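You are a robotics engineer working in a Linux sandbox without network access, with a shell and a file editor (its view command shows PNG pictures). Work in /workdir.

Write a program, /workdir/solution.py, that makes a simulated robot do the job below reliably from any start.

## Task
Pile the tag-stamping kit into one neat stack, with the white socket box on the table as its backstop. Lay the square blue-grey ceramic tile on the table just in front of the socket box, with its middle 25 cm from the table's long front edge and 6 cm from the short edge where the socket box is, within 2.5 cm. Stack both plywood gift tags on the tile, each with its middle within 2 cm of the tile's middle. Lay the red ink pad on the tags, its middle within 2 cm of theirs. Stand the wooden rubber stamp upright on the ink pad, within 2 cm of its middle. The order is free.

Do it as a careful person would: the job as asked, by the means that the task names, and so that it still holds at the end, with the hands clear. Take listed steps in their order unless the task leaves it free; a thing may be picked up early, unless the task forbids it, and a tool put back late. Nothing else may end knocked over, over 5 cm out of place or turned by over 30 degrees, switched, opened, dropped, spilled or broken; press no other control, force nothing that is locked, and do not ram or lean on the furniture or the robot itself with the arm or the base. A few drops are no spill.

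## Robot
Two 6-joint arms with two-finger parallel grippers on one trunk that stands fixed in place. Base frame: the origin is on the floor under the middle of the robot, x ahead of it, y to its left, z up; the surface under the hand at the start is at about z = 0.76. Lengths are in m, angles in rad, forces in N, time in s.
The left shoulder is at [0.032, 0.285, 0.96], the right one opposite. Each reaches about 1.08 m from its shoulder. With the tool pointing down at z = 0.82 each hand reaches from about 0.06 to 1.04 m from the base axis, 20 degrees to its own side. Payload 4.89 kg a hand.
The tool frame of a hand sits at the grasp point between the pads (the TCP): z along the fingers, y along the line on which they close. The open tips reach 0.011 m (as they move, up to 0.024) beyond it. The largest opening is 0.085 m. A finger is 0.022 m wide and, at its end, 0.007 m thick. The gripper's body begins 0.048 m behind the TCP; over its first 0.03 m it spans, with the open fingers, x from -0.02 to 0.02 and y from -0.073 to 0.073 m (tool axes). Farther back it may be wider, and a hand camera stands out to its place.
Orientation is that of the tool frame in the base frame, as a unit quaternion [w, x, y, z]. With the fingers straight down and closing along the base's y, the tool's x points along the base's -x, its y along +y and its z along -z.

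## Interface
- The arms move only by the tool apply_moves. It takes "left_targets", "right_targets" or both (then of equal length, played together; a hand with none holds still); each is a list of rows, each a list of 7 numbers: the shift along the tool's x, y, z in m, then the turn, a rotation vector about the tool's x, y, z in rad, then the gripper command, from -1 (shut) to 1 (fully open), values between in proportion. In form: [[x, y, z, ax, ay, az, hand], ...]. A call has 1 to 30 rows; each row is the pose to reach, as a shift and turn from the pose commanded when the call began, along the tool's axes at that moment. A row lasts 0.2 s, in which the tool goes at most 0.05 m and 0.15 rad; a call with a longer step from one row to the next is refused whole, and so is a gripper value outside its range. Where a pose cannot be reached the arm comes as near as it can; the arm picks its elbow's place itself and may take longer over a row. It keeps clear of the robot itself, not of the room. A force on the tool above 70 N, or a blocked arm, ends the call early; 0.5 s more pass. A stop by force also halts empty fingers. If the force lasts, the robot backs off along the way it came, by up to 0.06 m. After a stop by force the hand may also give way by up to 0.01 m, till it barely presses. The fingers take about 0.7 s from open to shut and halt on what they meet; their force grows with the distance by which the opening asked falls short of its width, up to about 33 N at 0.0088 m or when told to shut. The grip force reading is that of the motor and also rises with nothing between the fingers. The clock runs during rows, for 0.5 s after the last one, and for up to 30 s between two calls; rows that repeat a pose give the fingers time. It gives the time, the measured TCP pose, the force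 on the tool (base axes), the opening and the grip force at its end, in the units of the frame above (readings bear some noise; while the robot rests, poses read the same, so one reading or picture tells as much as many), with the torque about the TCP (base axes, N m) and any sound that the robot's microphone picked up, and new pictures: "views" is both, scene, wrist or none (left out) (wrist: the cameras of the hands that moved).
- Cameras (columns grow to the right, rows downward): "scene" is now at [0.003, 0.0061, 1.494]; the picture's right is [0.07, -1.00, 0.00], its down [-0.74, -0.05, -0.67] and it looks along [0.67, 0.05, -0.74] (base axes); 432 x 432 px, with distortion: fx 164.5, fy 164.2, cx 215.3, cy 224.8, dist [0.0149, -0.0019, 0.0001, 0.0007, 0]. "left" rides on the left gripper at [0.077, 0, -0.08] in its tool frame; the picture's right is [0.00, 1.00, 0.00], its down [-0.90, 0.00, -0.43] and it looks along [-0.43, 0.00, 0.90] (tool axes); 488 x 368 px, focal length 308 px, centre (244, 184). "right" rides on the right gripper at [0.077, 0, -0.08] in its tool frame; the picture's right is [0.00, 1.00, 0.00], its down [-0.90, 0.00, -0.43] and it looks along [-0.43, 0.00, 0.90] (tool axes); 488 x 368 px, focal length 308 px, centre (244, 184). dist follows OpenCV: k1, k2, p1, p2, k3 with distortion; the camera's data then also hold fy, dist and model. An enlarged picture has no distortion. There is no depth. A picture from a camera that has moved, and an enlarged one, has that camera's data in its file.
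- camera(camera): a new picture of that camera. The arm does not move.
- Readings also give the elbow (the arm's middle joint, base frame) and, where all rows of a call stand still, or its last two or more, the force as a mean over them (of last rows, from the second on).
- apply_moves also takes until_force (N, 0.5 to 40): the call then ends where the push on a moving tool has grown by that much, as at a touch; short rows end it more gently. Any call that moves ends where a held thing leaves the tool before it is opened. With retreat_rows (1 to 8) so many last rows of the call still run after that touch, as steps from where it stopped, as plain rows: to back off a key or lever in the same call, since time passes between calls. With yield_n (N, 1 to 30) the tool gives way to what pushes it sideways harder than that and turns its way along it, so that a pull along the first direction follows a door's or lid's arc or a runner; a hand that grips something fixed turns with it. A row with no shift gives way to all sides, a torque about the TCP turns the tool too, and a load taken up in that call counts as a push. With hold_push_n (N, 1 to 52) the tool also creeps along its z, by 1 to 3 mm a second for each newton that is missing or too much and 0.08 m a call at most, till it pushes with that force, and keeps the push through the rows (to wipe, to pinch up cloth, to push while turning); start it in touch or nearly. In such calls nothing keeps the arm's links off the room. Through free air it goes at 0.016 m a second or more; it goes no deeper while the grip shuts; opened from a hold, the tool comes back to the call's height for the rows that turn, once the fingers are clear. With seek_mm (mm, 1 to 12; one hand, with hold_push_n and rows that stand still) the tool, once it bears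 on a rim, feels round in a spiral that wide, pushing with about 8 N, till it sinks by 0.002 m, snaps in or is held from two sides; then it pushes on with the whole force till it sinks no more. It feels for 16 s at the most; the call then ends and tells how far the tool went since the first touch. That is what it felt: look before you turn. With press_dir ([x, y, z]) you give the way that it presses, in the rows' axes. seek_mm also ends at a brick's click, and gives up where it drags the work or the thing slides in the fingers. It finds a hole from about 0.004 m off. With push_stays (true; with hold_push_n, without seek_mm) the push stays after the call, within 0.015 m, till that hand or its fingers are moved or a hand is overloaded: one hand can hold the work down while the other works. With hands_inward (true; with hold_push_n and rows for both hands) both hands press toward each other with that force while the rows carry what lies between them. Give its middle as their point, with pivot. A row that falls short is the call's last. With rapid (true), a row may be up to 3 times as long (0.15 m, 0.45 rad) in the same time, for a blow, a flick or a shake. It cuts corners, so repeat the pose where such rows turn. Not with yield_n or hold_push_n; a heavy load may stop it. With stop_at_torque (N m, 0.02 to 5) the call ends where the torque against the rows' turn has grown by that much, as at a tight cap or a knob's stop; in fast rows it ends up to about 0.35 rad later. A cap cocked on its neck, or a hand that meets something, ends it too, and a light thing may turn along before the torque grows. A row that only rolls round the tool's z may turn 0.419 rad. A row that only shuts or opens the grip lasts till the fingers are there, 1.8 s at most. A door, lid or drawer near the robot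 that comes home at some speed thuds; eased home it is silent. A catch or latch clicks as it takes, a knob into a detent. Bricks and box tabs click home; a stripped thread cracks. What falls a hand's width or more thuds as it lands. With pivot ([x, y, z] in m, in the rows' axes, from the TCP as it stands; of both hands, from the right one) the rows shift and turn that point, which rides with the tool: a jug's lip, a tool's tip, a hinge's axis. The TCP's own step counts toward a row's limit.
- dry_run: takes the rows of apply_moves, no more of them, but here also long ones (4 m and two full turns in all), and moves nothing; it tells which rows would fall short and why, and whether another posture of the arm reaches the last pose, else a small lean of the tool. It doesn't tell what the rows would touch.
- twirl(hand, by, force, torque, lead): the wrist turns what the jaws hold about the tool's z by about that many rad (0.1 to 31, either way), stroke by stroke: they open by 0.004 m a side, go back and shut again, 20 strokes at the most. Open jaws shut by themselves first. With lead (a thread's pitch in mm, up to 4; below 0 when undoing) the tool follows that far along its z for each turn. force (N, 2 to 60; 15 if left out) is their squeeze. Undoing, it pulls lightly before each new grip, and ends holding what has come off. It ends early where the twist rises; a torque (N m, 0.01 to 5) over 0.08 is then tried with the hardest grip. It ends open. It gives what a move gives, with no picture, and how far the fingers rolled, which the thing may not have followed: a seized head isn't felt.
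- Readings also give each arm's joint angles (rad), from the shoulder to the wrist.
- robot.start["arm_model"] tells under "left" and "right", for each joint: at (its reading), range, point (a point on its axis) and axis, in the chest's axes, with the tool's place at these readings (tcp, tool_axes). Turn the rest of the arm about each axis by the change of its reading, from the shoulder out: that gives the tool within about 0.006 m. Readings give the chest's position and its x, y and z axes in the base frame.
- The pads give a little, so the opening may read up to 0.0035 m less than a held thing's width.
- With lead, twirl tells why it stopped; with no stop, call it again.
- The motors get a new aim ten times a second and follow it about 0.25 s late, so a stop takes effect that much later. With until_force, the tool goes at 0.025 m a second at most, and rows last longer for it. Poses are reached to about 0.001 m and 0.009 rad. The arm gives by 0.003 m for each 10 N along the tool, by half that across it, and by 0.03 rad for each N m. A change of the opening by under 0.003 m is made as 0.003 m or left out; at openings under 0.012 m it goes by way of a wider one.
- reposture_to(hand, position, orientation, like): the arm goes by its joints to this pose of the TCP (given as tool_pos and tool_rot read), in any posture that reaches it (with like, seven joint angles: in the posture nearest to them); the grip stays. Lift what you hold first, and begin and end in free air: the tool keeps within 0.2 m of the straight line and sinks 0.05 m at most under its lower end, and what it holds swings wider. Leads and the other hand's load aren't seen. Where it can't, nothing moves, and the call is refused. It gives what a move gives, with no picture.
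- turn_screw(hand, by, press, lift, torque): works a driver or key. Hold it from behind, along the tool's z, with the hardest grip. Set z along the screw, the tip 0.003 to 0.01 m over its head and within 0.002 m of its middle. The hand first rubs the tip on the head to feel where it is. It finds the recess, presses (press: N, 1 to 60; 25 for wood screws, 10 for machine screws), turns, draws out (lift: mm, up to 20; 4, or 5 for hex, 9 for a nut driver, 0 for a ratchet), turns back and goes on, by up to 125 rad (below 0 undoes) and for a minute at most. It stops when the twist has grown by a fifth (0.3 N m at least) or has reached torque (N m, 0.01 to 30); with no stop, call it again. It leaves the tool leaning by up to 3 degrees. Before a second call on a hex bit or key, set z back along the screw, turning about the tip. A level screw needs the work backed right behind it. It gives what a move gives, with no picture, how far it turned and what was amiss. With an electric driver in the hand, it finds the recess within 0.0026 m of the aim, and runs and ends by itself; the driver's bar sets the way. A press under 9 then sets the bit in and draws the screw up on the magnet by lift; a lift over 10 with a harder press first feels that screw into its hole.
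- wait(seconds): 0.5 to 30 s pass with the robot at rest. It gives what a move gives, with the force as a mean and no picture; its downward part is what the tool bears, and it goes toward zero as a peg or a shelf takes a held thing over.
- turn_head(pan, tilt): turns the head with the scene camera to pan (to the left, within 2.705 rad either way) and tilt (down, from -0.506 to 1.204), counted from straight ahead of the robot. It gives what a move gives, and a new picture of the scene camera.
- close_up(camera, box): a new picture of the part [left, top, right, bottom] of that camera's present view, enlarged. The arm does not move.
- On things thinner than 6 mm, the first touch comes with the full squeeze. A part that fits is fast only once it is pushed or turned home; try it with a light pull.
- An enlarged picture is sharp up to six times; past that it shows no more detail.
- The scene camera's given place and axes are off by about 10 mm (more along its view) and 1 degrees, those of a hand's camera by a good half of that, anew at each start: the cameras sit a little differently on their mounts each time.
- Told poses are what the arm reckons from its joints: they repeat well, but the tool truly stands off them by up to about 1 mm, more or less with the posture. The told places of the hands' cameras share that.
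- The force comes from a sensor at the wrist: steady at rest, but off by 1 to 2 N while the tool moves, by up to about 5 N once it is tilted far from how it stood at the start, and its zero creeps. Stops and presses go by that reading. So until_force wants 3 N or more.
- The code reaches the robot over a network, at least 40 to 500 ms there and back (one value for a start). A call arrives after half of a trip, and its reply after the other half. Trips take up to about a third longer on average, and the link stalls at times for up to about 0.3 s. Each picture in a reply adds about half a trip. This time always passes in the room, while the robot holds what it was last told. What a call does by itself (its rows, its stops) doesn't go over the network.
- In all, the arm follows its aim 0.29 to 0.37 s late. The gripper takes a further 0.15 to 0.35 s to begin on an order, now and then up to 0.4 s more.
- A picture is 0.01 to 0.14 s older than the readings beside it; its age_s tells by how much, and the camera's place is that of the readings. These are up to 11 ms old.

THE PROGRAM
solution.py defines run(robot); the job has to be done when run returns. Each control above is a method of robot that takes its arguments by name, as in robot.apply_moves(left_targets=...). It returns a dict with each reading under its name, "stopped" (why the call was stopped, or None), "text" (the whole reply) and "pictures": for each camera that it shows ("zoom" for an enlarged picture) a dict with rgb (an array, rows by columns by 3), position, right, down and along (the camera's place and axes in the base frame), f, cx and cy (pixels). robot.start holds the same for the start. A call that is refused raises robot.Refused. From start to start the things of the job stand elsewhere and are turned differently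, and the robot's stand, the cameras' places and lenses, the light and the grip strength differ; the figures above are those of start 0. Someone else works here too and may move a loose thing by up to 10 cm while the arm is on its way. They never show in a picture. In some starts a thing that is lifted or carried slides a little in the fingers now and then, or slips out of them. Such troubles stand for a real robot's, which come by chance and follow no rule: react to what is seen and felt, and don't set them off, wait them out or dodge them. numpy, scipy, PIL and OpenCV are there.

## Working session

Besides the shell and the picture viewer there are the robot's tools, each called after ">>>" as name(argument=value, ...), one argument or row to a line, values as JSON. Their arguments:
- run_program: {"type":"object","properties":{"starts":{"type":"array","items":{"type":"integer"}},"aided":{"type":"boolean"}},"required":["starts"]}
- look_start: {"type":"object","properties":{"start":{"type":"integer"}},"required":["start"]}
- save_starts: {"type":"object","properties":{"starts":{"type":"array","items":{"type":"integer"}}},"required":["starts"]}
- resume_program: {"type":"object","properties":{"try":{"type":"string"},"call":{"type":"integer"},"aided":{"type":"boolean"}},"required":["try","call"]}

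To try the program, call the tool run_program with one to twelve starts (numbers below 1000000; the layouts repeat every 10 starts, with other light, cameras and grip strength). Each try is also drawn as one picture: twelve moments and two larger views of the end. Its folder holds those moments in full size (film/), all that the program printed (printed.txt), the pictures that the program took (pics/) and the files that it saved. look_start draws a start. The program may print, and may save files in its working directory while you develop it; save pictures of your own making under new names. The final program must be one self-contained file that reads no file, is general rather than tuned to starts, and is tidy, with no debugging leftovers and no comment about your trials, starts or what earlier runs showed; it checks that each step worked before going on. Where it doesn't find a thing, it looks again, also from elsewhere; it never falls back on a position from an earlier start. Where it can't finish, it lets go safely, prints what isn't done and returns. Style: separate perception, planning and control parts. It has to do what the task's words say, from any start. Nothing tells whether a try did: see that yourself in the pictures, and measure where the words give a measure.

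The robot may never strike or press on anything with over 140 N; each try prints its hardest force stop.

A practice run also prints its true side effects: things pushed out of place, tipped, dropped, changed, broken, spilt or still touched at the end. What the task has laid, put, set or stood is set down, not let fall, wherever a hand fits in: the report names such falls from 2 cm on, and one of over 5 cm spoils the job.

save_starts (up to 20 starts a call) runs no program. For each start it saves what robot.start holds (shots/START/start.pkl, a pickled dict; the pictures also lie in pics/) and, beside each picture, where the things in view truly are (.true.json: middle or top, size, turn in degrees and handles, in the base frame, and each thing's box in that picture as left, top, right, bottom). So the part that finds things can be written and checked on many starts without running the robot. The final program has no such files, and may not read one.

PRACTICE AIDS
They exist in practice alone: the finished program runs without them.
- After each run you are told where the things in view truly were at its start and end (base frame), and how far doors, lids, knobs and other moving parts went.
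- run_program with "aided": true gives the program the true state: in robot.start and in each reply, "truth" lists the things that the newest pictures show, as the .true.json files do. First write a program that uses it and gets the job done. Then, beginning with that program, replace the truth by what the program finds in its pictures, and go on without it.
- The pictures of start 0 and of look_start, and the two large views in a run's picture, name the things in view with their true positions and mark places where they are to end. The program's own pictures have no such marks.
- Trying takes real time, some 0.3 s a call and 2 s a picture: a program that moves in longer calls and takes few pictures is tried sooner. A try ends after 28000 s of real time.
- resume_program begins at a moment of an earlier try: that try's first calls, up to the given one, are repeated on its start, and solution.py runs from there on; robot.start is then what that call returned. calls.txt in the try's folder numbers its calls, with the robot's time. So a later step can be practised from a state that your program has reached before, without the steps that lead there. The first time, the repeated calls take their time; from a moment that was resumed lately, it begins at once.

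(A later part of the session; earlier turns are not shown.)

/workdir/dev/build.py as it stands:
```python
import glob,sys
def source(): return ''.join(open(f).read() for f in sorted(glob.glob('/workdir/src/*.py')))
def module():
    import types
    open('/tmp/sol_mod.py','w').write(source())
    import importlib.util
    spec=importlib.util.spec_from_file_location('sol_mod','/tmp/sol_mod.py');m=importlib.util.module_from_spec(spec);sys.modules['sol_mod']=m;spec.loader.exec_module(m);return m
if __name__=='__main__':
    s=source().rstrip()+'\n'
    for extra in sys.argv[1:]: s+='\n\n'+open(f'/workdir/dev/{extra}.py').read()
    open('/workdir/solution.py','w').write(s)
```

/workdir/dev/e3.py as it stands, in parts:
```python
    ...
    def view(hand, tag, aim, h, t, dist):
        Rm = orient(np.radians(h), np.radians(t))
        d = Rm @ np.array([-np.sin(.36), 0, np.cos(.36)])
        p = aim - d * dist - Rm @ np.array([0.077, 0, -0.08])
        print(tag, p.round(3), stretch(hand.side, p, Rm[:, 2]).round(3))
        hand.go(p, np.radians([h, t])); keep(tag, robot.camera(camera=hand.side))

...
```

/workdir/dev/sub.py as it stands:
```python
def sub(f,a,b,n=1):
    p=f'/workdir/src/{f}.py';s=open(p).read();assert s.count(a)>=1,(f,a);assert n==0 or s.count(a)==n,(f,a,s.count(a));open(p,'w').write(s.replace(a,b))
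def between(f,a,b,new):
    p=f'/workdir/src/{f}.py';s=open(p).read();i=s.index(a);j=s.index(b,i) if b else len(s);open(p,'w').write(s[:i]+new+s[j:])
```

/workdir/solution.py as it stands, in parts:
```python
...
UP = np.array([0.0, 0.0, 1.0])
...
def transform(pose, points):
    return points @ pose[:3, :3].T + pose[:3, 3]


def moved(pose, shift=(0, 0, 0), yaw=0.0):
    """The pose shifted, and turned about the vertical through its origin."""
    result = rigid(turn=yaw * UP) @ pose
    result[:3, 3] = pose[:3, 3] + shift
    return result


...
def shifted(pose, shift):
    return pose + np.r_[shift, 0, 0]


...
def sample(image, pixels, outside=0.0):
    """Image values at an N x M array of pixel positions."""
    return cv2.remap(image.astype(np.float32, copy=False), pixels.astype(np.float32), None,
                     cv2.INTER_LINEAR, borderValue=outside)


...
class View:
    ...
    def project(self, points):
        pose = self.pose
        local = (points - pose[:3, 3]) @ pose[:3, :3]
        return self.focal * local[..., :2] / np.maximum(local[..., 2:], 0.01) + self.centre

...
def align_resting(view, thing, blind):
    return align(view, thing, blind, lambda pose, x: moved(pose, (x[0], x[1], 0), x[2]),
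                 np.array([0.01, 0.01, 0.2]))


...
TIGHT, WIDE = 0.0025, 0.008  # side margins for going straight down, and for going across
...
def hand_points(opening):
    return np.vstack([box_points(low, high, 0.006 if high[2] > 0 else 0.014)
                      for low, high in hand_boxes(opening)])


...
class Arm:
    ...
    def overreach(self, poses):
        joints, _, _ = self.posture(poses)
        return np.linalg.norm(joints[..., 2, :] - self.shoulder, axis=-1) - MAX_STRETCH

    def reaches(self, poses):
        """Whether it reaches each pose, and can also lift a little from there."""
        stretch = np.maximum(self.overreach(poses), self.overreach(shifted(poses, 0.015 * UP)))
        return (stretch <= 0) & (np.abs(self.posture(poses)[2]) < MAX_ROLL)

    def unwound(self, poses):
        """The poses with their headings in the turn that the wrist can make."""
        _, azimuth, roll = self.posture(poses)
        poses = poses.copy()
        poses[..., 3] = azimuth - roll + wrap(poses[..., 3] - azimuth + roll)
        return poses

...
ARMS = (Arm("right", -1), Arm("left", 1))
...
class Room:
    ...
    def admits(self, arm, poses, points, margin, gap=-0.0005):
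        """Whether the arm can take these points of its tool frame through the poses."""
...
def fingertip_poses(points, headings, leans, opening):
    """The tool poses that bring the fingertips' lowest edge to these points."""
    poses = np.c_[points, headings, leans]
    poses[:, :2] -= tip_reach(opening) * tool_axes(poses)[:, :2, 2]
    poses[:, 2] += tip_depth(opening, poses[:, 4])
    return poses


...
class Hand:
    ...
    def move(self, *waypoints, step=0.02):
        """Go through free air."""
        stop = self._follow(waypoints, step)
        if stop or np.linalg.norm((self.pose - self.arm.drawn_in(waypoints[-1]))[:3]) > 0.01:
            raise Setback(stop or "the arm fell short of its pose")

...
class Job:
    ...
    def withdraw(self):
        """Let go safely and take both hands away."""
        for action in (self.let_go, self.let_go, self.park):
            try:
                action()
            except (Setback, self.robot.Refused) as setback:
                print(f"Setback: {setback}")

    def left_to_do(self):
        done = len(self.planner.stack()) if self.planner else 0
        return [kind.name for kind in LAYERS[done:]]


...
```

```bash
cd /workdir; cp -r src /tmp/src_v4; python3 - <<'E'
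import sys; sys.path.insert(0,'dev')
from sub import sub
sub('b_vision','''        probes = view.project(transform(guess.pose, points))[:, None] + normals[:, None] * [[-7], [7]]
        inner, outer = sample(view.maps[thing.kind.colour], probes).T
        seen = sample(blind, probes, 1.0).max(axis=1) < 0.5
        return np.sum((inner - outer)[seen]) / (seen.sum() + 10) - np.abs(change) @ [2, 2, 4, 0, 0.1, 0.1]
''','''        pixels = view.project(transform(guess.pose, points))
        probes = pixels[:, None] + normals[:, None] * [[-7], [7]]
        inner, outer = sample(view.maps[thing.kind.colour], probes).T
        seen = sample(blind, probes, 1.0).max(axis=1) < 0.5
        penalty = np.abs(change) @ [2, 2, 4, 0, 0.1, 0.1]
        return np.sum((inner - outer)[seen]) / (seen.sum() + 10) - penalty
''')
sub('b_vision','''        change = max((np.where(np.arange(6) == axis, value, change) for value in values), key=contrast)
''','''        variants = [np.where(np.arange(6) == axis, value, change) for value in values]
        change = max(variants, key=contrast)
''')
sub('c_scene','''    cameras = list({id(e.view.camera): e.view.camera for e in rims + [e for _, e in sightings]}.values())
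    things = list({id(thing): thing for thing, _ in sightings}.values())
''','''    cameras = distinct(e.view.camera for e in rims + [edges for _, edges in sightings])
    things = distinct(thing for thing, _ in sightings)
''')
sub('c_scene','''def adjust(table, sightings, rims):''','''def distinct(items):
    return list(dict.fromkeys(items))


def adjust(table, sightings, rims):''')
sub('c_scene','''        self.things = list({id(thing): thing for thing, _ in sightings}.values())
''','''        self.things = distinct(thing for thing, _ in sightings)
''')
sub('c_scene','''            thing.pose = align_resting(view, replace(rested, pose=moved(rested.pose, shift)), blind).pose
''','''            rested.pose = moved(rested.pose, shift)
            thing.pose = align_resting(view, rested, blind).pose
''')
sub('e_plan','''            poses = arm.unwound(fingertip_poses(grips.points, grips.headings, grips.leans, grips.width))
''','''            poses = arm.unwound(
                fingertip_poses(grips.points, grips.headings, grips.leans, grips.width))
''')
sub('e_plan','''                if press.arm.reaches(drag).all() and firm_room.admits(
                        press.arm, np.vstack([press.descent, drag]), hand_points(press.opening), TIGHT):
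''','''                way, hand = np.vstack([press.descent, drag]), hand_points(press.opening)
                if press.arm.reaches(drag).all() and firm_room.admits(press.arm, way, hand, TIGHT):
''')
sub('f_control','''            self.move(*[shifted(p, (level - p[2]) * UP) for p in (self.pose, pose)], pose, step=0.04)
''','''            crossing = [shifted(end, (level - end[2]) * UP) for end in (self.pose, pose)]
            self.move(*crossing, pose, step=0.04)
''')
sub('g_job','''                arm = min(ARMS, key=lambda a: a.overreach(poses[a]) + 0.1 * (a is not self.planner.arm))
''','''                in_use = self.planner.arm
                arm = min(ARMS, key=lambda a: a.overreach(poses[a]) + 0.1 * (a is not in_use))
''')
sub('g_job','''    except Impasse as impasse:
        job.withdraw()
        print(f"Stopped because {impasse}. Not on the stack: {', '.join(job.left_to_do())}.")''','''    except Exception as reason:  # whatever ends the job, the hands must let go safely
        job.withdraw()
        print(f"Stopped: {reason}. Not on the stack: {', '.join(job.left_to_do())}.")''')
E
python3 dev/build.py; awk 'length>100 {print FILENAME":"FNR": "length": "$0}' src/*.py; grep -n '#' solution.py | grep -v '=====' | head -80; python3 -c "import ast;ast.parse(open('solution.py').read())"; grep -n "truth\|open(" solution.py
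```

```text
22:# Shared geometry: the task, the kit and the robot
25:GOAL = np.array([0.06, 0.25])  # from the short edge and from the front edge
26:WORK_AREA = np.array([0.80, 0.50])  # the part of the table that is mapped
87:    size: tuple  # length, width, height
88:    colour: str  # the colour map in which it shows
89:    shown: tuple  # the convex parts that have this colour
90:    solid: tuple  # the convex parts that take up room
91:    period: float  # the turn after which it can be gripped the same way
92:    tip_rise: float  # how far above its foot the fingertips hold it
94:    max_offset: float  # of the grip from its middle
95:    max_skew: float = 0.0  # of the grip from square
97:    ups: tuple = ((0, 0, 1),)  # its directions that point up in the ways it can rest
126:    lost: bool = False  # its pose is only where it was last known to be
277:# Perception: what one picture shows
281:PARTLY, MOSTLY = 0.3, 0.6  # shares of an outline that are in sight
301:    mount: np.ndarray  # the true camera frame in the told one
302:    cast: np.ndarray = None  # the table's colour ratios in this camera
404:    visible: float  # the share of the outline that nothing hides
405:    found: float  # the share of that at which an edge shows
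639:# Perception: the model of the scene
644:CLOSE_VIEW = 1000  # pixels per metre from which one view measures better than the survey
645:MAX_DISPLACEMENT = 0.16  # by which a thing may have been moved between two looks
699:        self.clutter = None  # voxels over the work area, by along, inward and height
701:    # ---- the first survey
769:    # ---- keeping track
880:# Planning: reach and room
883:MAX_STRETCH = 0.809  # from the shoulder to the forearm's end
885:TRAVEL_HEIGHT = 0.15  # of an empty hand's TCP above the table
886:ARM_GAP = 0.02  # between the wrist or forearm and what is under it
887:TIGHT, WIDE = 0.0025, 0.008  # side margins for going straight down, and for going across
933:    outward: int  # the sign of y on its side
1056:# Planning: the next move
1059:SITE_LEEWAY = 0.015  # how far from its nominal place the stack may be built
1060:STAMP_LEEWAY = 0.009  # how far from the pad's middle the stamp may be stood
1061:LANE_LEEWAY = 0.016  # how far beside its spot a layer may go in
1062:BOX_GAP = 0.006  # the least by which the stack keeps off its nominal place, and so off the box
1063:LIFT = 0.012  # the least by which a carried thing is lifted
1064:STAMP_LIFT = 0.02  # above the pad, since the stamp can sink far in the fingers unseen
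1065:SKIM = 0.0025  # its height in the lane
1066:GATE_GAP = 0.02  # between a carried layer and the stack, where its lane begins
1067:MAX_TILT = np.radians(4)  # of a layer that is taken to the stack
1068:MAX_FELT_GAP = 0.011  # open fingertips that come lower than this first feel for the floor
1069:LOW_CARRIES = (0.016, 0.028, 0.042)  # heights from which a slip does no harm
1071:PATIENCE = 4  # moves of one thing after which it may also be carried high
1072:ELBOW_ROOM = 0.12  # within which one thing may hinder the grasp of another
1103:    plain: bool  # it can serve to put the thing on the stack, or to stand it up
1142:    lane: list  # the corners of the way on from there, as shifts from the spot
1207:    if kind is STAMP:  # by its ends, high enough for the palm to clear its knob
1245:        self.attempts = []  # the thing, its place and the tool's pose of each move begun
1246:        self.arm = ARMS[0]  # the one in use
1248:    # ---- the stack
1280:    # ---- what to do next
1366:    # ---- grasps
1416:    # ---- carrying
1524:    # ---- sliding
1571:# Control: moving a hand, by position and by touch
1575:SQUEEZE = 0.012  # by how much less than a thing's width the jaws are asked to open
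1576:SEATING = 0.001  # by which the fingertips are pressed home, to get low on a thin edge
1577:CLEARANCE = 0.006  # of a load above a surface that has not been felt
1590:        self.opening = MAX_OPENING  # as asked
1734:# The job: look, plan and act in turn
1738:MAX_LOOKS = 15  # between two moves
1741:# arm, aim (along, inward), heading (degrees from along toward inward), lean, distance
1764:        self.sighted = set()  # things seen from close by since the last move, and by which arm
1765:        self.engaged = None  # the approach that a hand has begun and not yet left
1766:        self.grip = None  # the held thing's pose in the tool frame
1810:    # ---- looking
1889:    # ---- acting
1920:        if thing.kind is not STAMP:  # the fingers shade too much of it
1971:    except Exception as reason:  # whatever ends the job, the hands must let go safely
```

>>> run_program(
  starts=[50,51,52,53,54,55,56,57,58,59],
)

```text
start 50: the program ran to its end; ended at 353 s after 158 calls; force stops 0; side effects: none; picture: runs/025_start50/film.png
truly, at the start (base frame, m): drip tile middle [0.718, 0.046, 0.763], turned -135.0 degrees; craft table top top [1.248, 0.166, 0.76], turned -135.0 degrees; plywood gift tag middle [0.634, -0.125, 0.761], turned -135.0 degrees; plywood gift tag middle [0.557, -0.071, 0.761], turned -135.0 degrees; ink pad middle [0.994, 0.119, 0.767], turned -135.0 degrees; rubber stamp middle [0.739, -0.051, 0.792], turned -135.0 degrees; glue gun plug middle [0.757, -0.261, 0.803], turned -135.0 degrees; glue gun cord middle [0.908, -0.313, 0.768]
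truly, at the end (base frame, m): drip tile middle [0.686, -0.195, 0.763], turned 135.0 degrees; craft table top top [1.248, 0.166, 0.76], turned -135.0 degrees; plywood gift tag middle [0.685, -0.194, 0.77], turned 135.0 degrees; plywood gift tag middle [0.687, -0.194, 0.767], turned -45.0 degrees; ink pad middle [0.686, -0.195, 0.779], turned 135.0 degrees; rubber stamp middle [0.682, -0.199, 0.819], turned 135.0 degrees; pencil middle [0.378, -0.689, 0.824], turned -132.0 degrees; foam bud tray middle [0.41, -0.82, 0.835], turned -135.0 degrees; foam bud middle [0.463, -0.838, 0.839], turned -135.0 degrees
truly, parts that move: loaded glue stick slides from 0 (shut) to 62 (open) mm: 0 at the start, 0 to 0 on the way, 0 at the end; glue gun trigger slides from 0 (shut) to 10 (open) mm: -0 at the start, -0 to -0 on the way, -0 at the end
The kit is stacked.

start 51: the program ran to its end; ended at 324 s after 147 calls; force stops 0; side effects: none; picture: runs/025_start51/film.png
truly, at the start (base frame, m): drip tile middle [0.815, 0.09, 0.763], turned -135.0 degrees; craft table top top [1.354, 0.202, 0.76], turned -135.0 degrees; plywood gift tag middle [0.836, -0.025, 0.761], turned -135.0 degrees; plywood gift tag middle [0.729, -0.043, 0.761], turned -135.0 degrees; ink pad middle [1.064, 0.189, 0.767], turned -135.0 degrees; rubber stamp middle [0.929, 0.066, 0.792], turned -135.0 degrees; glue gun plug middle [0.863, -0.226, 0.803], turned -135.0 degrees
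truly, at the end (base frame, m): drip tile middle [0.792, -0.16, 0.763], turned 135.0 degrees; craft table top top [1.354, 0.202, 0.76], turned -135.0 degrees; plywood gift tag middle [0.794, -0.16, 0.77], turned 135.0 degrees; plywood gift tag middle [0.792, -0.16, 0.767], turned 135.0 degrees; ink pad middle [0.792, -0.159, 0.779], turned 135.0 degrees; rubber stamp middle [0.786, -0.159, 0.819], turned 133.0 degrees; pencil middle [0.484, -0.654, 0.824], turned -132.0 degrees; foam bud middle [0.499, -0.732, 0.839], turned -135.0 degrees; foam bud middle [0.463, -0.767, 0.839], turned -135.0 degrees; foam bud middle [0.534, -0.767, 0.839], turned -135.0 degrees; foam bud tray middle [0.516, -0.785, 0.835], turned -135.0 degrees; foam bud middle [0.499, -0.803, 0.839], turned -135.0 degrees; foam bud middle [0.569, -0.803, 0.839], turned -135.0 degrees; foam bud middle [0.534, -0.838, 0.839], turned -135.0 degrees
truly, parts that move: glue gun switch turns from -12 (shut) to 12 (open) degrees: 12 at the start, 12 to 12 on the way, 12 at the end
The kit is stacked.

start 52: the program ran to its end; ended at 364 s after 162 calls; force stops 0; side effects: none; picture: runs/025_start52/film.png
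truly, at the start (base frame, m): drip tile middle [0.894, 0.187, 0.763], turned -135.0 degrees; craft table top top [1.283, 0.202, 0.76], turned -135.0 degrees; plywood gift tag middle [0.908, 0.066, 0.761], turned -135.0 degrees; plywood gift tag middle [0.62, 0.002, 0.761], turned -135.0 degrees; ink pad middle [0.975, 0.299, 0.767], turned -135.0 degrees; rubber stamp middle [0.807, 0.165, 0.792], turned -135.0 degrees; glue gun plug middle [0.792, -0.226, 0.803], turned -135.0 degrees
truly, at the end (base frame, m): drip tile middle [0.723, -0.157, 0.763], turned -135.0 degrees; craft table top top [1.283, 0.202, 0.76], turned -135.0 degrees; plywood gift tag middle [0.724, -0.158, 0.77], turned 135.0 degrees; plywood gift tag middle [0.727, -0.16, 0.767], turned 135.0 degrees; ink pad middle [0.725, -0.157, 0.779], turned 135.0 degrees; rubber stamp middle [0.717, -0.162, 0.819], turned 135.0 degrees; pencil middle [0.414, -0.654, 0.824], turned -132.0 degrees; foam bud middle [0.428, -0.732, 0.839], turned -135.0 degrees; foam bud middle [0.463, -0.767, 0.839], turned -135.0 degrees; foam bud tray middle [0.445, -0.785, 0.835], turned -135.0 degrees; foam bud middle [0.499, -0.803, 0.839], turned -135.0 degrees
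truly, parts that move: glue gun switch turns from -12 (shut) to 12 (open) degrees: 12 at the start, 12 to 12 on the way, 12 at the end
Setback: something has been moved
Setback: the load slipped out of the fingers
Setback: the load slipped out of the fingers
The kit is stacked.

start 53: the program ran to its end; ended at 382 s after 171 calls; force stops 0; side effects: none; picture: runs/025_start53/film.png
truly, at the start (base frame, m): drip tile middle [0.846, 0.099, 0.763], turned 135.0 degrees; craft table top top [1.319, 0.166, 0.76], turned -135.0 degrees; plywood gift tag middle [0.725, -0.128, 0.761], turned -135.0 degrees; plywood gift tag middle [0.661, -0.009, 0.761], turned -135.0 degrees; ink pad middle [0.808, -0.052, 0.767], turned -135.0 degrees; rubber stamp middle [0.911, 0.069, 0.792], turned -135.0 degrees; glue gun plug middle [0.827, -0.261, 0.803], turned -135.0 degrees
truly, at the end (base frame, m): drip tile middle [0.757, -0.194, 0.763], turned 135.0 degrees; craft table top top [1.319, 0.166, 0.76], turned -135.0 degrees; plywood gift tag middle [0.757, -0.195, 0.767], turned 135.0 degrees; ink pad middle [0.758, -0.194, 0.779], turned 135.0 degrees; rubber stamp middle [0.751, -0.193, 0.819], turned 133.0 degrees; pencil middle [0.449, -0.689, 0.824], turned -132.0 degrees; foam bud middle [0.463, -0.767, 0.839], turned -135.0 degrees; foam bud middle [0.428, -0.802, 0.839], turned -135.0 degrees; foam bud middle [0.499, -0.802, 0.839], turned -135.0 degrees; foam bud tray middle [0.481, -0.82, 0.835], turned -135.0 degrees; foam bud middle [0.463, -0.838, 0.839], turned -135.0 degrees; foam bud middle [0.534, -0.838, 0.839], turned -135.0 degrees
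truly, parts that move: loaded glue stick slides from 0 (shut) to 62 (open) mm: 0 at the start, 0 to 0 on the way, 0 at the end
Setback: the load slipped out of the fingers
Setback: the load slipped out of the fingers
Setback: the stamp has slid down to its knob
The kit is stacked.

start 54: the program ran to its end; ended at 410 s after 171 calls; force stops 0; side effects: none; picture: runs/025_start54/film.png
truly, at the start (base frame, m): drip tile middle [0.937, 0.159, 0.763], turned -135.0 degrees; craft table top top [1.319, 0.166, 0.76], turned -135.0 degrees; plywood gift tag middle [0.941, -0.057, 0.761], turned -135.0 degrees; plywood gift tag middle [0.77, -0.05, 0.761], turned -135.0 degrees; ink pad middle [1.027, 0.031, 0.767], turned -135.0 degrees; rubber stamp middle [0.863, 0.192, 0.792], turned -135.0 degrees; glue gun plug middle [0.827, -0.262, 0.803], turned -135.0 degrees
truly, at the end (base frame, m): drip tile middle [0.758, -0.193, 0.763], turned 135.0 degrees; craft table top top [1.319, 0.166, 0.76], turned -135.0 degrees; plywood gift tag middle [0.759, -0.194, 0.77], turned 135.0 degrees; plywood gift tag middle [0.758, -0.193, 0.767], turned 135.0 degrees; ink pad middle [0.758, -0.191, 0.779], turned 135.0 degrees; rubber stamp middle [0.752, -0.198, 0.819], turned 135.0 degrees; pencil middle [0.449, -0.689, 0.824], turned -132.0 degrees; foam bud middle [0.463, -0.767, 0.839], turned -135.0 degrees; foam bud middle [0.428, -0.803, 0.839], turned -135.0 degrees; foam bud middle [0.499, -0.803, 0.839], turned -135.0 degrees; foam bud tray middle [0.481, -0.82, 0.835], turned -135.0 degrees; foam bud middle [0.463, -0.838, 0.839], turned -135.0 degrees; foam bud middle [0.534, -0.838, 0.839], turned -135.0 degrees
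truly, parts that move: glue gun switch turns from -12 (shut) to 12 (open) degrees: 12 at the start, 12 to 12 on the way, 12 at the end; glue gun trigger slides from 0 (shut) to 10 (open) mm: -0 at the start, -0 to -0 on the way, -0 at the end
Setback: the load slipped out of the fingers
The kit is stacked.

start 55: the program ran to its end; ended at 430 s after 202 calls; force stops 0; side effects: none; picture: runs/025_start55/film.png
truly, at the start (base frame, m): drip tile middle [0.743, 0.021, 0.763], turned -135.0 degrees; craft table top top [1.283, 0.131, 0.76], turned -135.0 degrees; plywood gift tag middle [0.689, -0.115, 0.761], turned -135.0 degrees; plywood gift tag middle [0.602, -0.075, 0.761], turned -135.0 degrees; ink pad middle [0.823, 0.106, 0.767], turned -135.0 degrees; rubber stamp middle [0.907, -0.111, 0.792], turned -135.0 degrees; glue gun plug middle [0.792, -0.297, 0.803], turned -135.0 degrees; glue gun cord middle [0.944, -0.348, 0.768]; sponge middle [0.973, -0.025, 0.776]
truly, at the end (base frame, m): drip tile middle [0.726, -0.227, 0.763], turned 44.0 degrees; craft table top top [1.283, 0.131, 0.76], turned -135.0 degrees; plywood gift tag middle [0.727, -0.226, 0.767], turned -47.0 degrees; ink pad middle [0.724, -0.227, 0.779], turned 135.0 degrees; rubber stamp middle [0.716, -0.227, 0.819], turned 134.0 degrees; pencil middle [0.414, -0.725, 0.824], turned -132.0 degrees; foam bud middle [0.428, -0.802, 0.839], turned -135.0 degrees; foam bud middle [0.463, -0.838, 0.839], turned -135.0 degrees; foam bud middle [0.393, -0.838, 0.839], turned -135.0 degrees; foam bud tray middle [0.446, -0.856, 0.835], turned -135.0 degrees
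truly, parts that move: loaded glue stick slides from 0 (shut) to 62 (open) mm: 0 at the start, 0 to 0 on the way, 0 at the end; glue gun trigger slides from 0 (shut) to 10 (open) mm: -0 at the start, -0 to -0 on the way, -0 at the end
Setback: something has been moved
Setback: the load slipped out of the fingers
Setback: the load slipped out of the fingers
Setback: the load slipped out of the fingers
Setback: the jaws stopped at 0.038 m instead of 0.050 m
The kit is stacked.

start 56: the program ran to its end; ended at 362 s after 169 calls; force stops 0; side effects: none; picture: runs/025_start56/film.png
truly, at the start (base frame, m): drip tile middle [0.822, 0.013, 0.763], turned -135.0 degrees; craft table top top [1.319, 0.166, 0.76], turned -135.0 degrees; plywood gift tag middle [0.733, -0.104, 0.761], turned -135.0 degrees; plywood gift tag middle [0.688, -0.074, 0.761], turned -135.0 degrees; ink pad middle [1.022, 0.126, 0.767], turned -135.0 degrees; rubber stamp middle [0.779, 0.098, 0.792], turned -135.0 degrees; glue gun plug middle [0.827, -0.262, 0.803], turned -135.0 degrees
truly, at the end (base frame, m): drip tile middle [0.755, -0.195, 0.763], turned -135.0 degrees; craft table top top [1.319, 0.166, 0.76], turned -135.0 degrees; plywood gift tag middle [0.755, -0.196, 0.767], turned 136.0 degrees; ink pad middle [0.754, -0.196, 0.779], turned 135.0 degrees; rubber stamp middle [0.75, -0.196, 0.819], turned 134.0 degrees; pencil middle [0.449, -0.689, 0.824], turned -132.0 degrees; foam bud middle [0.463, -0.767, 0.839], turned -135.0 degrees; foam bud middle [0.428, -0.803, 0.839], turned -135.0 degrees; foam bud middle [0.499, -0.803, 0.839], turned -135.0 degrees; foam bud tray middle [0.481, -0.82, 0.835], turned -135.0 degrees; foam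 bud middle [0.463, -0.838, 0.839], turned -135.0 degrees; foam bud middle [0.534, -0.838, 0.839], turned -135.0 degrees
truly, parts that move: glue gun switch turns from -12 (shut) to 12 (open) degrees: 12 at the start, 12 to 12 on the way, 12 at the end; glue gun trigger slides from 0 (shut) to 10 (open) mm: -0 at the start, -0 to -0 on the way, -0 at the end; loaded glue stick slides from 0 (shut) to 62 (open) mm: 0 at the start, 0 to 0 on the way, 0 at the end
The kit is stacked.

start 57: the program ran to its end; ended at 317 s after 144 calls; force stops 0; side effects: none; picture: runs/025_start57/film.png
truly, at the start (base frame, m): drip tile middle [0.841, 0.064, 0.763], turned -135.0 degrees; craft table top top [1.354, 0.202, 0.76], turned -135.0 degrees; plywood gift tag middle [0.868, -0.04, 0.761], turned -135.0 degrees; plywood gift tag middle [0.679, 0.008, 0.761], turned -135.0 degrees; ink pad middle [1.017, 0.287, 0.767], turned -135.0 degrees; rubber stamp middle [0.783, -0.065, 0.792], turned -135.0 degrees; glue gun plug middle [0.863, -0.226, 0.803], turned -135.0 degrees
truly, at the end (base frame, m): drip tile middle [0.791, -0.16, 0.763], turned -135.0 degrees; craft table top top [1.354, 0.202, 0.76], turned -135.0 degrees; plywood gift tag middle [0.789, -0.168, 0.767], turned 142.0 degrees; ink pad middle [0.788, -0.163, 0.779], turned 135.0 degrees; rubber stamp middle [0.784, -0.161, 0.819], turned 135.0 degrees; pencil middle [0.484, -0.654, 0.824], turned -132.0 degrees; foam bud middle [0.499, -0.732, 0.839], turned -135.0 degrees; foam bud middle [0.463, -0.767, 0.839], turned -135.0 degrees; foam bud middle [0.534, -0.767, 0.839], turned -135.0 degrees; foam bud tray middle [0.516, -0.785, 0.835], turned -135.0 degrees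; foam bud middle [0.499, -0.803, 0.839], turned -135.0 degrees; foam bud middle [0.569, -0.803, 0.839], turned -135.0 degrees; foam bud middle [0.534, -0.838, 0.839], turned -135.0 degrees
truly, parts that move: glue gun switch turns from -12 (shut) to 12 (open) degrees: 12 at the start, 12 to 12 on the way, 12 at the end
Setback: the load slipped out of the fingers
The kit is stacked.

start 58: the program ran to its end; ended at 339 s after 145 calls; force stops 0; side effects: none; picture: runs/025_start58/film.png
truly, at the start (base frame, m): drip tile middle [0.824, 0.081, 0.763], turned -135.0 degrees; craft table top top [1.354, 0.202, 0.76], turned -135.0 degrees; plywood gift tag middle [0.89, -0.018, 0.761], turned -135.0 degrees; plywood gift tag middle [0.707, -0.001, 0.761], turned -135.0 degrees; ink pad middle [0.912, 0.181, 0.767], turned -135.0 degrees; rubber stamp middle [0.769, -0.097, 0.792], turned -135.0 degrees; glue gun plug middle [0.863, -0.226, 0.803], turned -135.0 degrees
truly, at the end (base frame, m): drip tile middle [0.791, -0.158, 0.763], turned 134.0 degrees; craft table top top [1.354, 0.202, 0.76], turned -135.0 degrees; plywood gift tag middle [0.791, -0.159, 0.767], turned 135.0 degrees; plywood gift tag middle [0.792, -0.16, 0.77], turned 135.0 degrees; ink pad middle [0.791, -0.157, 0.779], turned 135.0 degrees; rubber stamp middle [0.787, -0.158, 0.819], turned 135.0 degrees; pencil middle [0.484, -0.654, 0.824], turned -132.0 degrees; foam bud middle [0.499, -0.732, 0.839], turned -135.0 degrees; foam bud middle [0.463, -0.767, 0.839], turned -135.0 degrees; foam bud middle [0.534, -0.767, 0.839], turned -135.0 degrees; foam bud tray middle [0.516, -0.785, 0.835], turned -135.0 degrees; foam bud middle [0.499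, -0.803, 0.839], turned -135.0 degrees; foam bud middle [0.569, -0.803, 0.839], turned -135.0 degrees; foam bud middle [0.534, -0.838, 0.839], turned -135.0 degrees
truly, parts that move: loaded glue stick slides from 0 (shut) to 62 (open) mm: 0 at the start, 0 to 0 on the way, 0 at the end
The kit is stacked.

start 59: the program ran to its end; ended at 398 s after 164 calls; force stops 0; side effects: none; picture: runs/025_start59/film.png
truly, at the start (base frame, m): drip tile middle [0.779, 0.055, 0.763], turned -135.0 degrees; craft table top top [1.319, 0.166, 0.76], turned -135.0 degrees; plywood gift tag middle [0.723, -0.134, 0.761], turned -135.0 degrees; plywood gift tag middle [0.67, -0.1, 0.761], turned -135.0 degrees; ink pad middle [1.091, 0.26, 0.767], turned -135.0 degrees; rubber stamp middle [0.752, -0.033, 0.792], turned -135.0 degrees; glue gun plug middle [0.827, -0.261, 0.803], turned -135.0 degrees; glue gun cord middle [0.979, -0.313, 0.768]
truly, at the end (base frame, m): drip tile middle [0.755, -0.191, 0.763], turned 135.0 degrees; craft table top top [1.319, 0.166, 0.76], turned -135.0 degrees; plywood gift tag middle [0.757, -0.192, 0.77], turned 135.0 degrees; plywood gift tag middle [0.756, -0.192, 0.767], turned 134.0 degrees; ink pad middle [0.756, -0.194, 0.779], turned 135.0 degrees; rubber stamp middle [0.751, -0.193, 0.819], turned 135.0 degrees; pencil middle [0.449, -0.689, 0.824], turned -132.0 degrees; foam bud middle [0.463, -0.767, 0.839], turned -135.0 degrees; foam bud middle [0.428, -0.802, 0.839], turned -135.0 degrees; foam bud middle [0.499, -0.802, 0.839], turned -135.0 degrees; foam bud tray middle [0.481, -0.82, 0.835], turned -135.0 degrees; foam bud middle [0.463, -0.838, 0.839], turned -135.0 degrees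; foam bud middle [0.534, -0.838, 0.839], turned -135.0 degrees
truly, parts that move: loaded glue stick slides from 0 (shut) to 62 (open) mm: 0 at the start, 0 to 0 on the way, 0 at the end
Setback: something has been moved
The kit is stacked.
```

```bash
cd /workdir; python3 - <<'E'
import numpy as np
corner={0:(0.481,-0.057),1:(0.587,-0.021),7:(0.587,-0.021),8:(0.587,-0.021),2:(0.516,-0.021),3:(0.552,-0.057),4:(0.552,-0.057),6:(0.552,-0.057),9:(0.552,-0.057),5:(0.516,-0.092)}
E={50:((.686,-.195),[(.685,-.194),(.687,-.194)],(.686,-.195),(.682,-.199)),
51:((.792,-.16),[(.794,-.16),(.792,-.16)],(.792,-.159),(.786,-.159)),
52:((.723,-.157),[(.724,-.158),(.727,-.16)],(.725,-.157),(.717,-.162)),
53:((.757,-.194),[(.757,-.195)],(.758,-.194),(.751,-.193)),
54:((.758,-.193),[(.759,-.194),(.758,-.193)],(.758,-.191),(.752,-.198)),
55:((.726,-.227),[(.727,-.226)],(.724,-.227),(.716,-.227)),
56:((.755,-.195),[(.755,-.196)],(.754,-.196),(.75,-.196)),
57:((.791,-.16),[(.789,-.168)],(.788,-.163),(.784,-.161)),
58:((.791,-.158),[(.791,-.159),(.792,-.16)],(.791,-.157),(.787,-.158)),
59:((.755,-.191),[(.757,-.192),(.756,-.192)],(.756,-.194),(.751,-.193))}
d=lambda a,b:round(1000*float(np.linalg.norm(np.subtract(a,b))),1)
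for s,(t,g,p,st) in E.items():
    goal=np.add(corner[s%10],(0.2192,-0.1344))
    print(s,'tile',d(t,goal),'tags',[d(x,t) for x in g],'pad',[d(p,x) for x in g],'stamp',d(st,p))
E
ls runs/025_start55 runs/025_start55/film; python3 -c "
from PIL import Image;print(Image.open('/workdir/runs/025_start55/film.png').size)"
```

```text
50 tile 14.6 tags [1.4, 1.4] pad [1.4, 1.4] stamp 5.7
51 tile 14.9 tags [2.0, 0.0] pad [2.2, 1.0] stamp 6.0
52 tile 12.3 tags [1.4, 5.0] pad [1.4, 3.6] stamp 9.4
53 tile 14.4 tags [1.0] pad [1.4] stamp 7.1
54 tile 13.3 tags [1.4, 0.0] pad [3.2, 2.0] stamp 9.2
55 tile 9.2 tags [1.4] pad [3.2] stamp 8.0
56 tile 16.6 tags [1.0] pad [1.0] stamp 4.0
57 tile 15.9 tags [8.2] pad [5.1] stamp 4.5
58 tile 15.4 tags [1.0, 2.2] pad [2.0, 3.2] stamp 4.1
59 tile 16.2 tags [2.2, 1.4] pad [2.2, 2.0] stamp 5.1
runs/025_start55:
calls.txt
film
film.png
pics
printed.txt
solution.py

runs/025_start55/film:
00_0s.png
01_14s.png
02_43s.png
03_63s.png
04_106s.png
05_130s.png
06_168s.png
07_200s.png
08_249s.png
09_293s.png
10_366s.png
11_430s.png
(1280, 1000)
```

View /workdir/runs/025_start55/film.png

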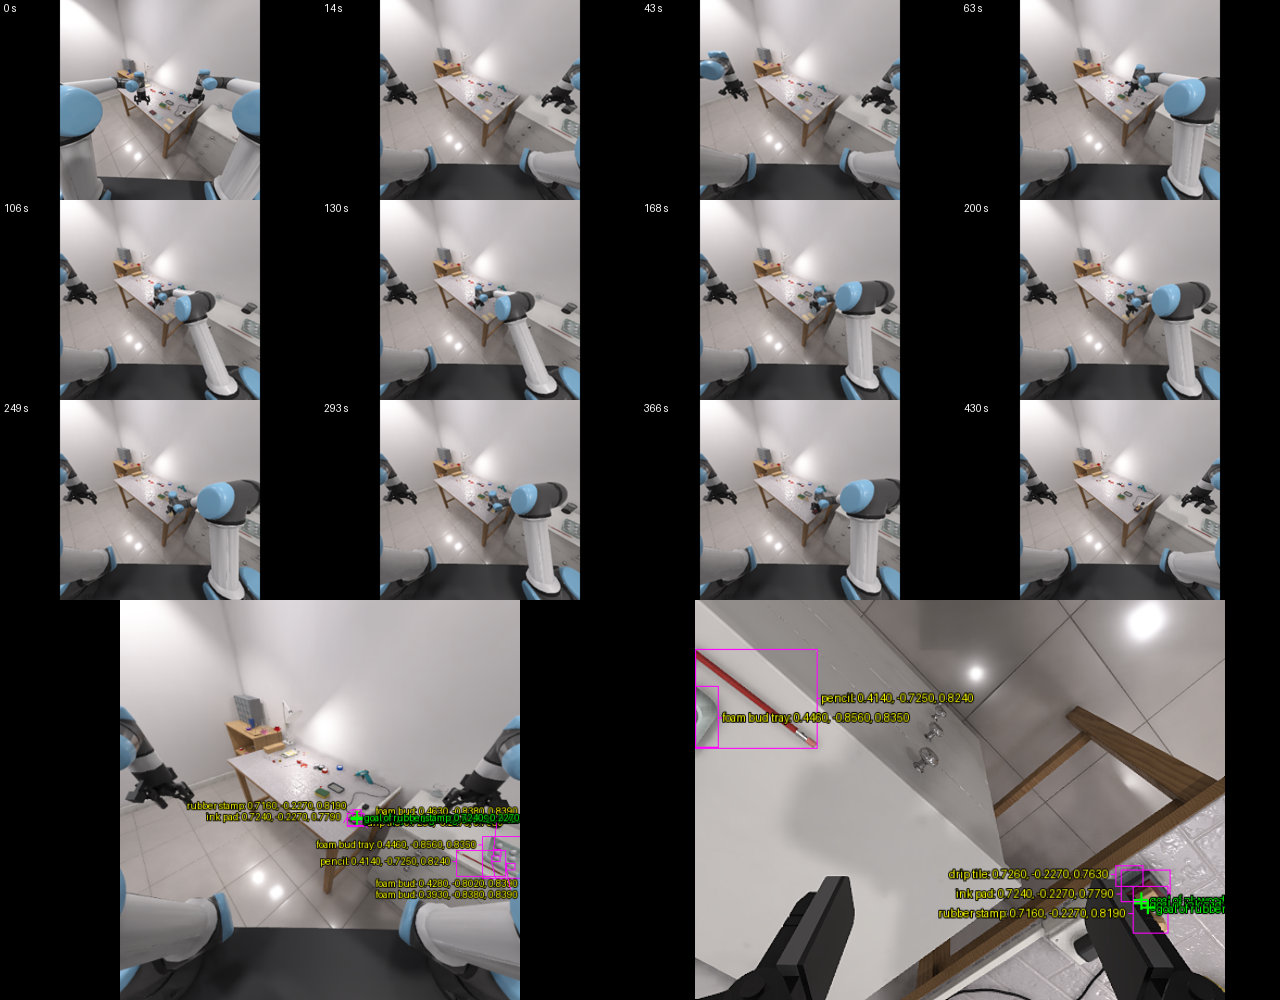

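```bash
cd /workdir; ls runs/025_start55/pics | tail -8; tail -8 runs/025_start55/calls.txt | cut -c1-160; cat > dev/ends.py <<'E'
import sys,glob,json,numpy as np
from PIL import Image,ImageDraw
run=sys.argv[1]
ds=sorted(glob.glob(f'/workdir/runs/{run}_start*'))
W=300;out=Image.new('RGB',(W*5,W*2*((len(ds)+4)//5)))
for i,d in enumerate(ds):
    z=sorted(glob.glob(d+'/pics/*zoom*.png'))[-1]
    h=sorted(glob.glob(d+'/pics/*right*.png')+glob.glob(d+'/pics/*left*.png'))[-1]
    x,y=W*(i%5),2*W*(i//5)
    a=Image.open(z).convert('RGB');w,hh=a.size
    out.paste(a.crop((int(w*.5),int(hh*.3),w,int(hh*.8))).resize((W,W),Image.LANCZOS),(x,y))
    b=Image.open(h).convert('RGB').crop((60,0,428,368)).resize((W,W),Image.LANCZOS);out.paste(b,(x,y+W))
    ImageDraw.Draw(out).text((x+4,y+4),d.split('/')[-1],fill=(255,0,0))
out.save('/workdir/viz/a.png')
E
python3 dev/ends.py 025
```

```text
219_right.json
219_right.png
221_right.json
221_right.png
236_right.json
236_right.png
238_zoom.json
238_zoom.png
195 416.1 s apply_moves
196 418.1 s apply_moves
197 420.2 s apply_moves
198 422.4 s apply_moves
199 424.4 s apply_moves
200 424.7 s camera
201 429.2 s apply_moves
202 429.6 s close_up
```

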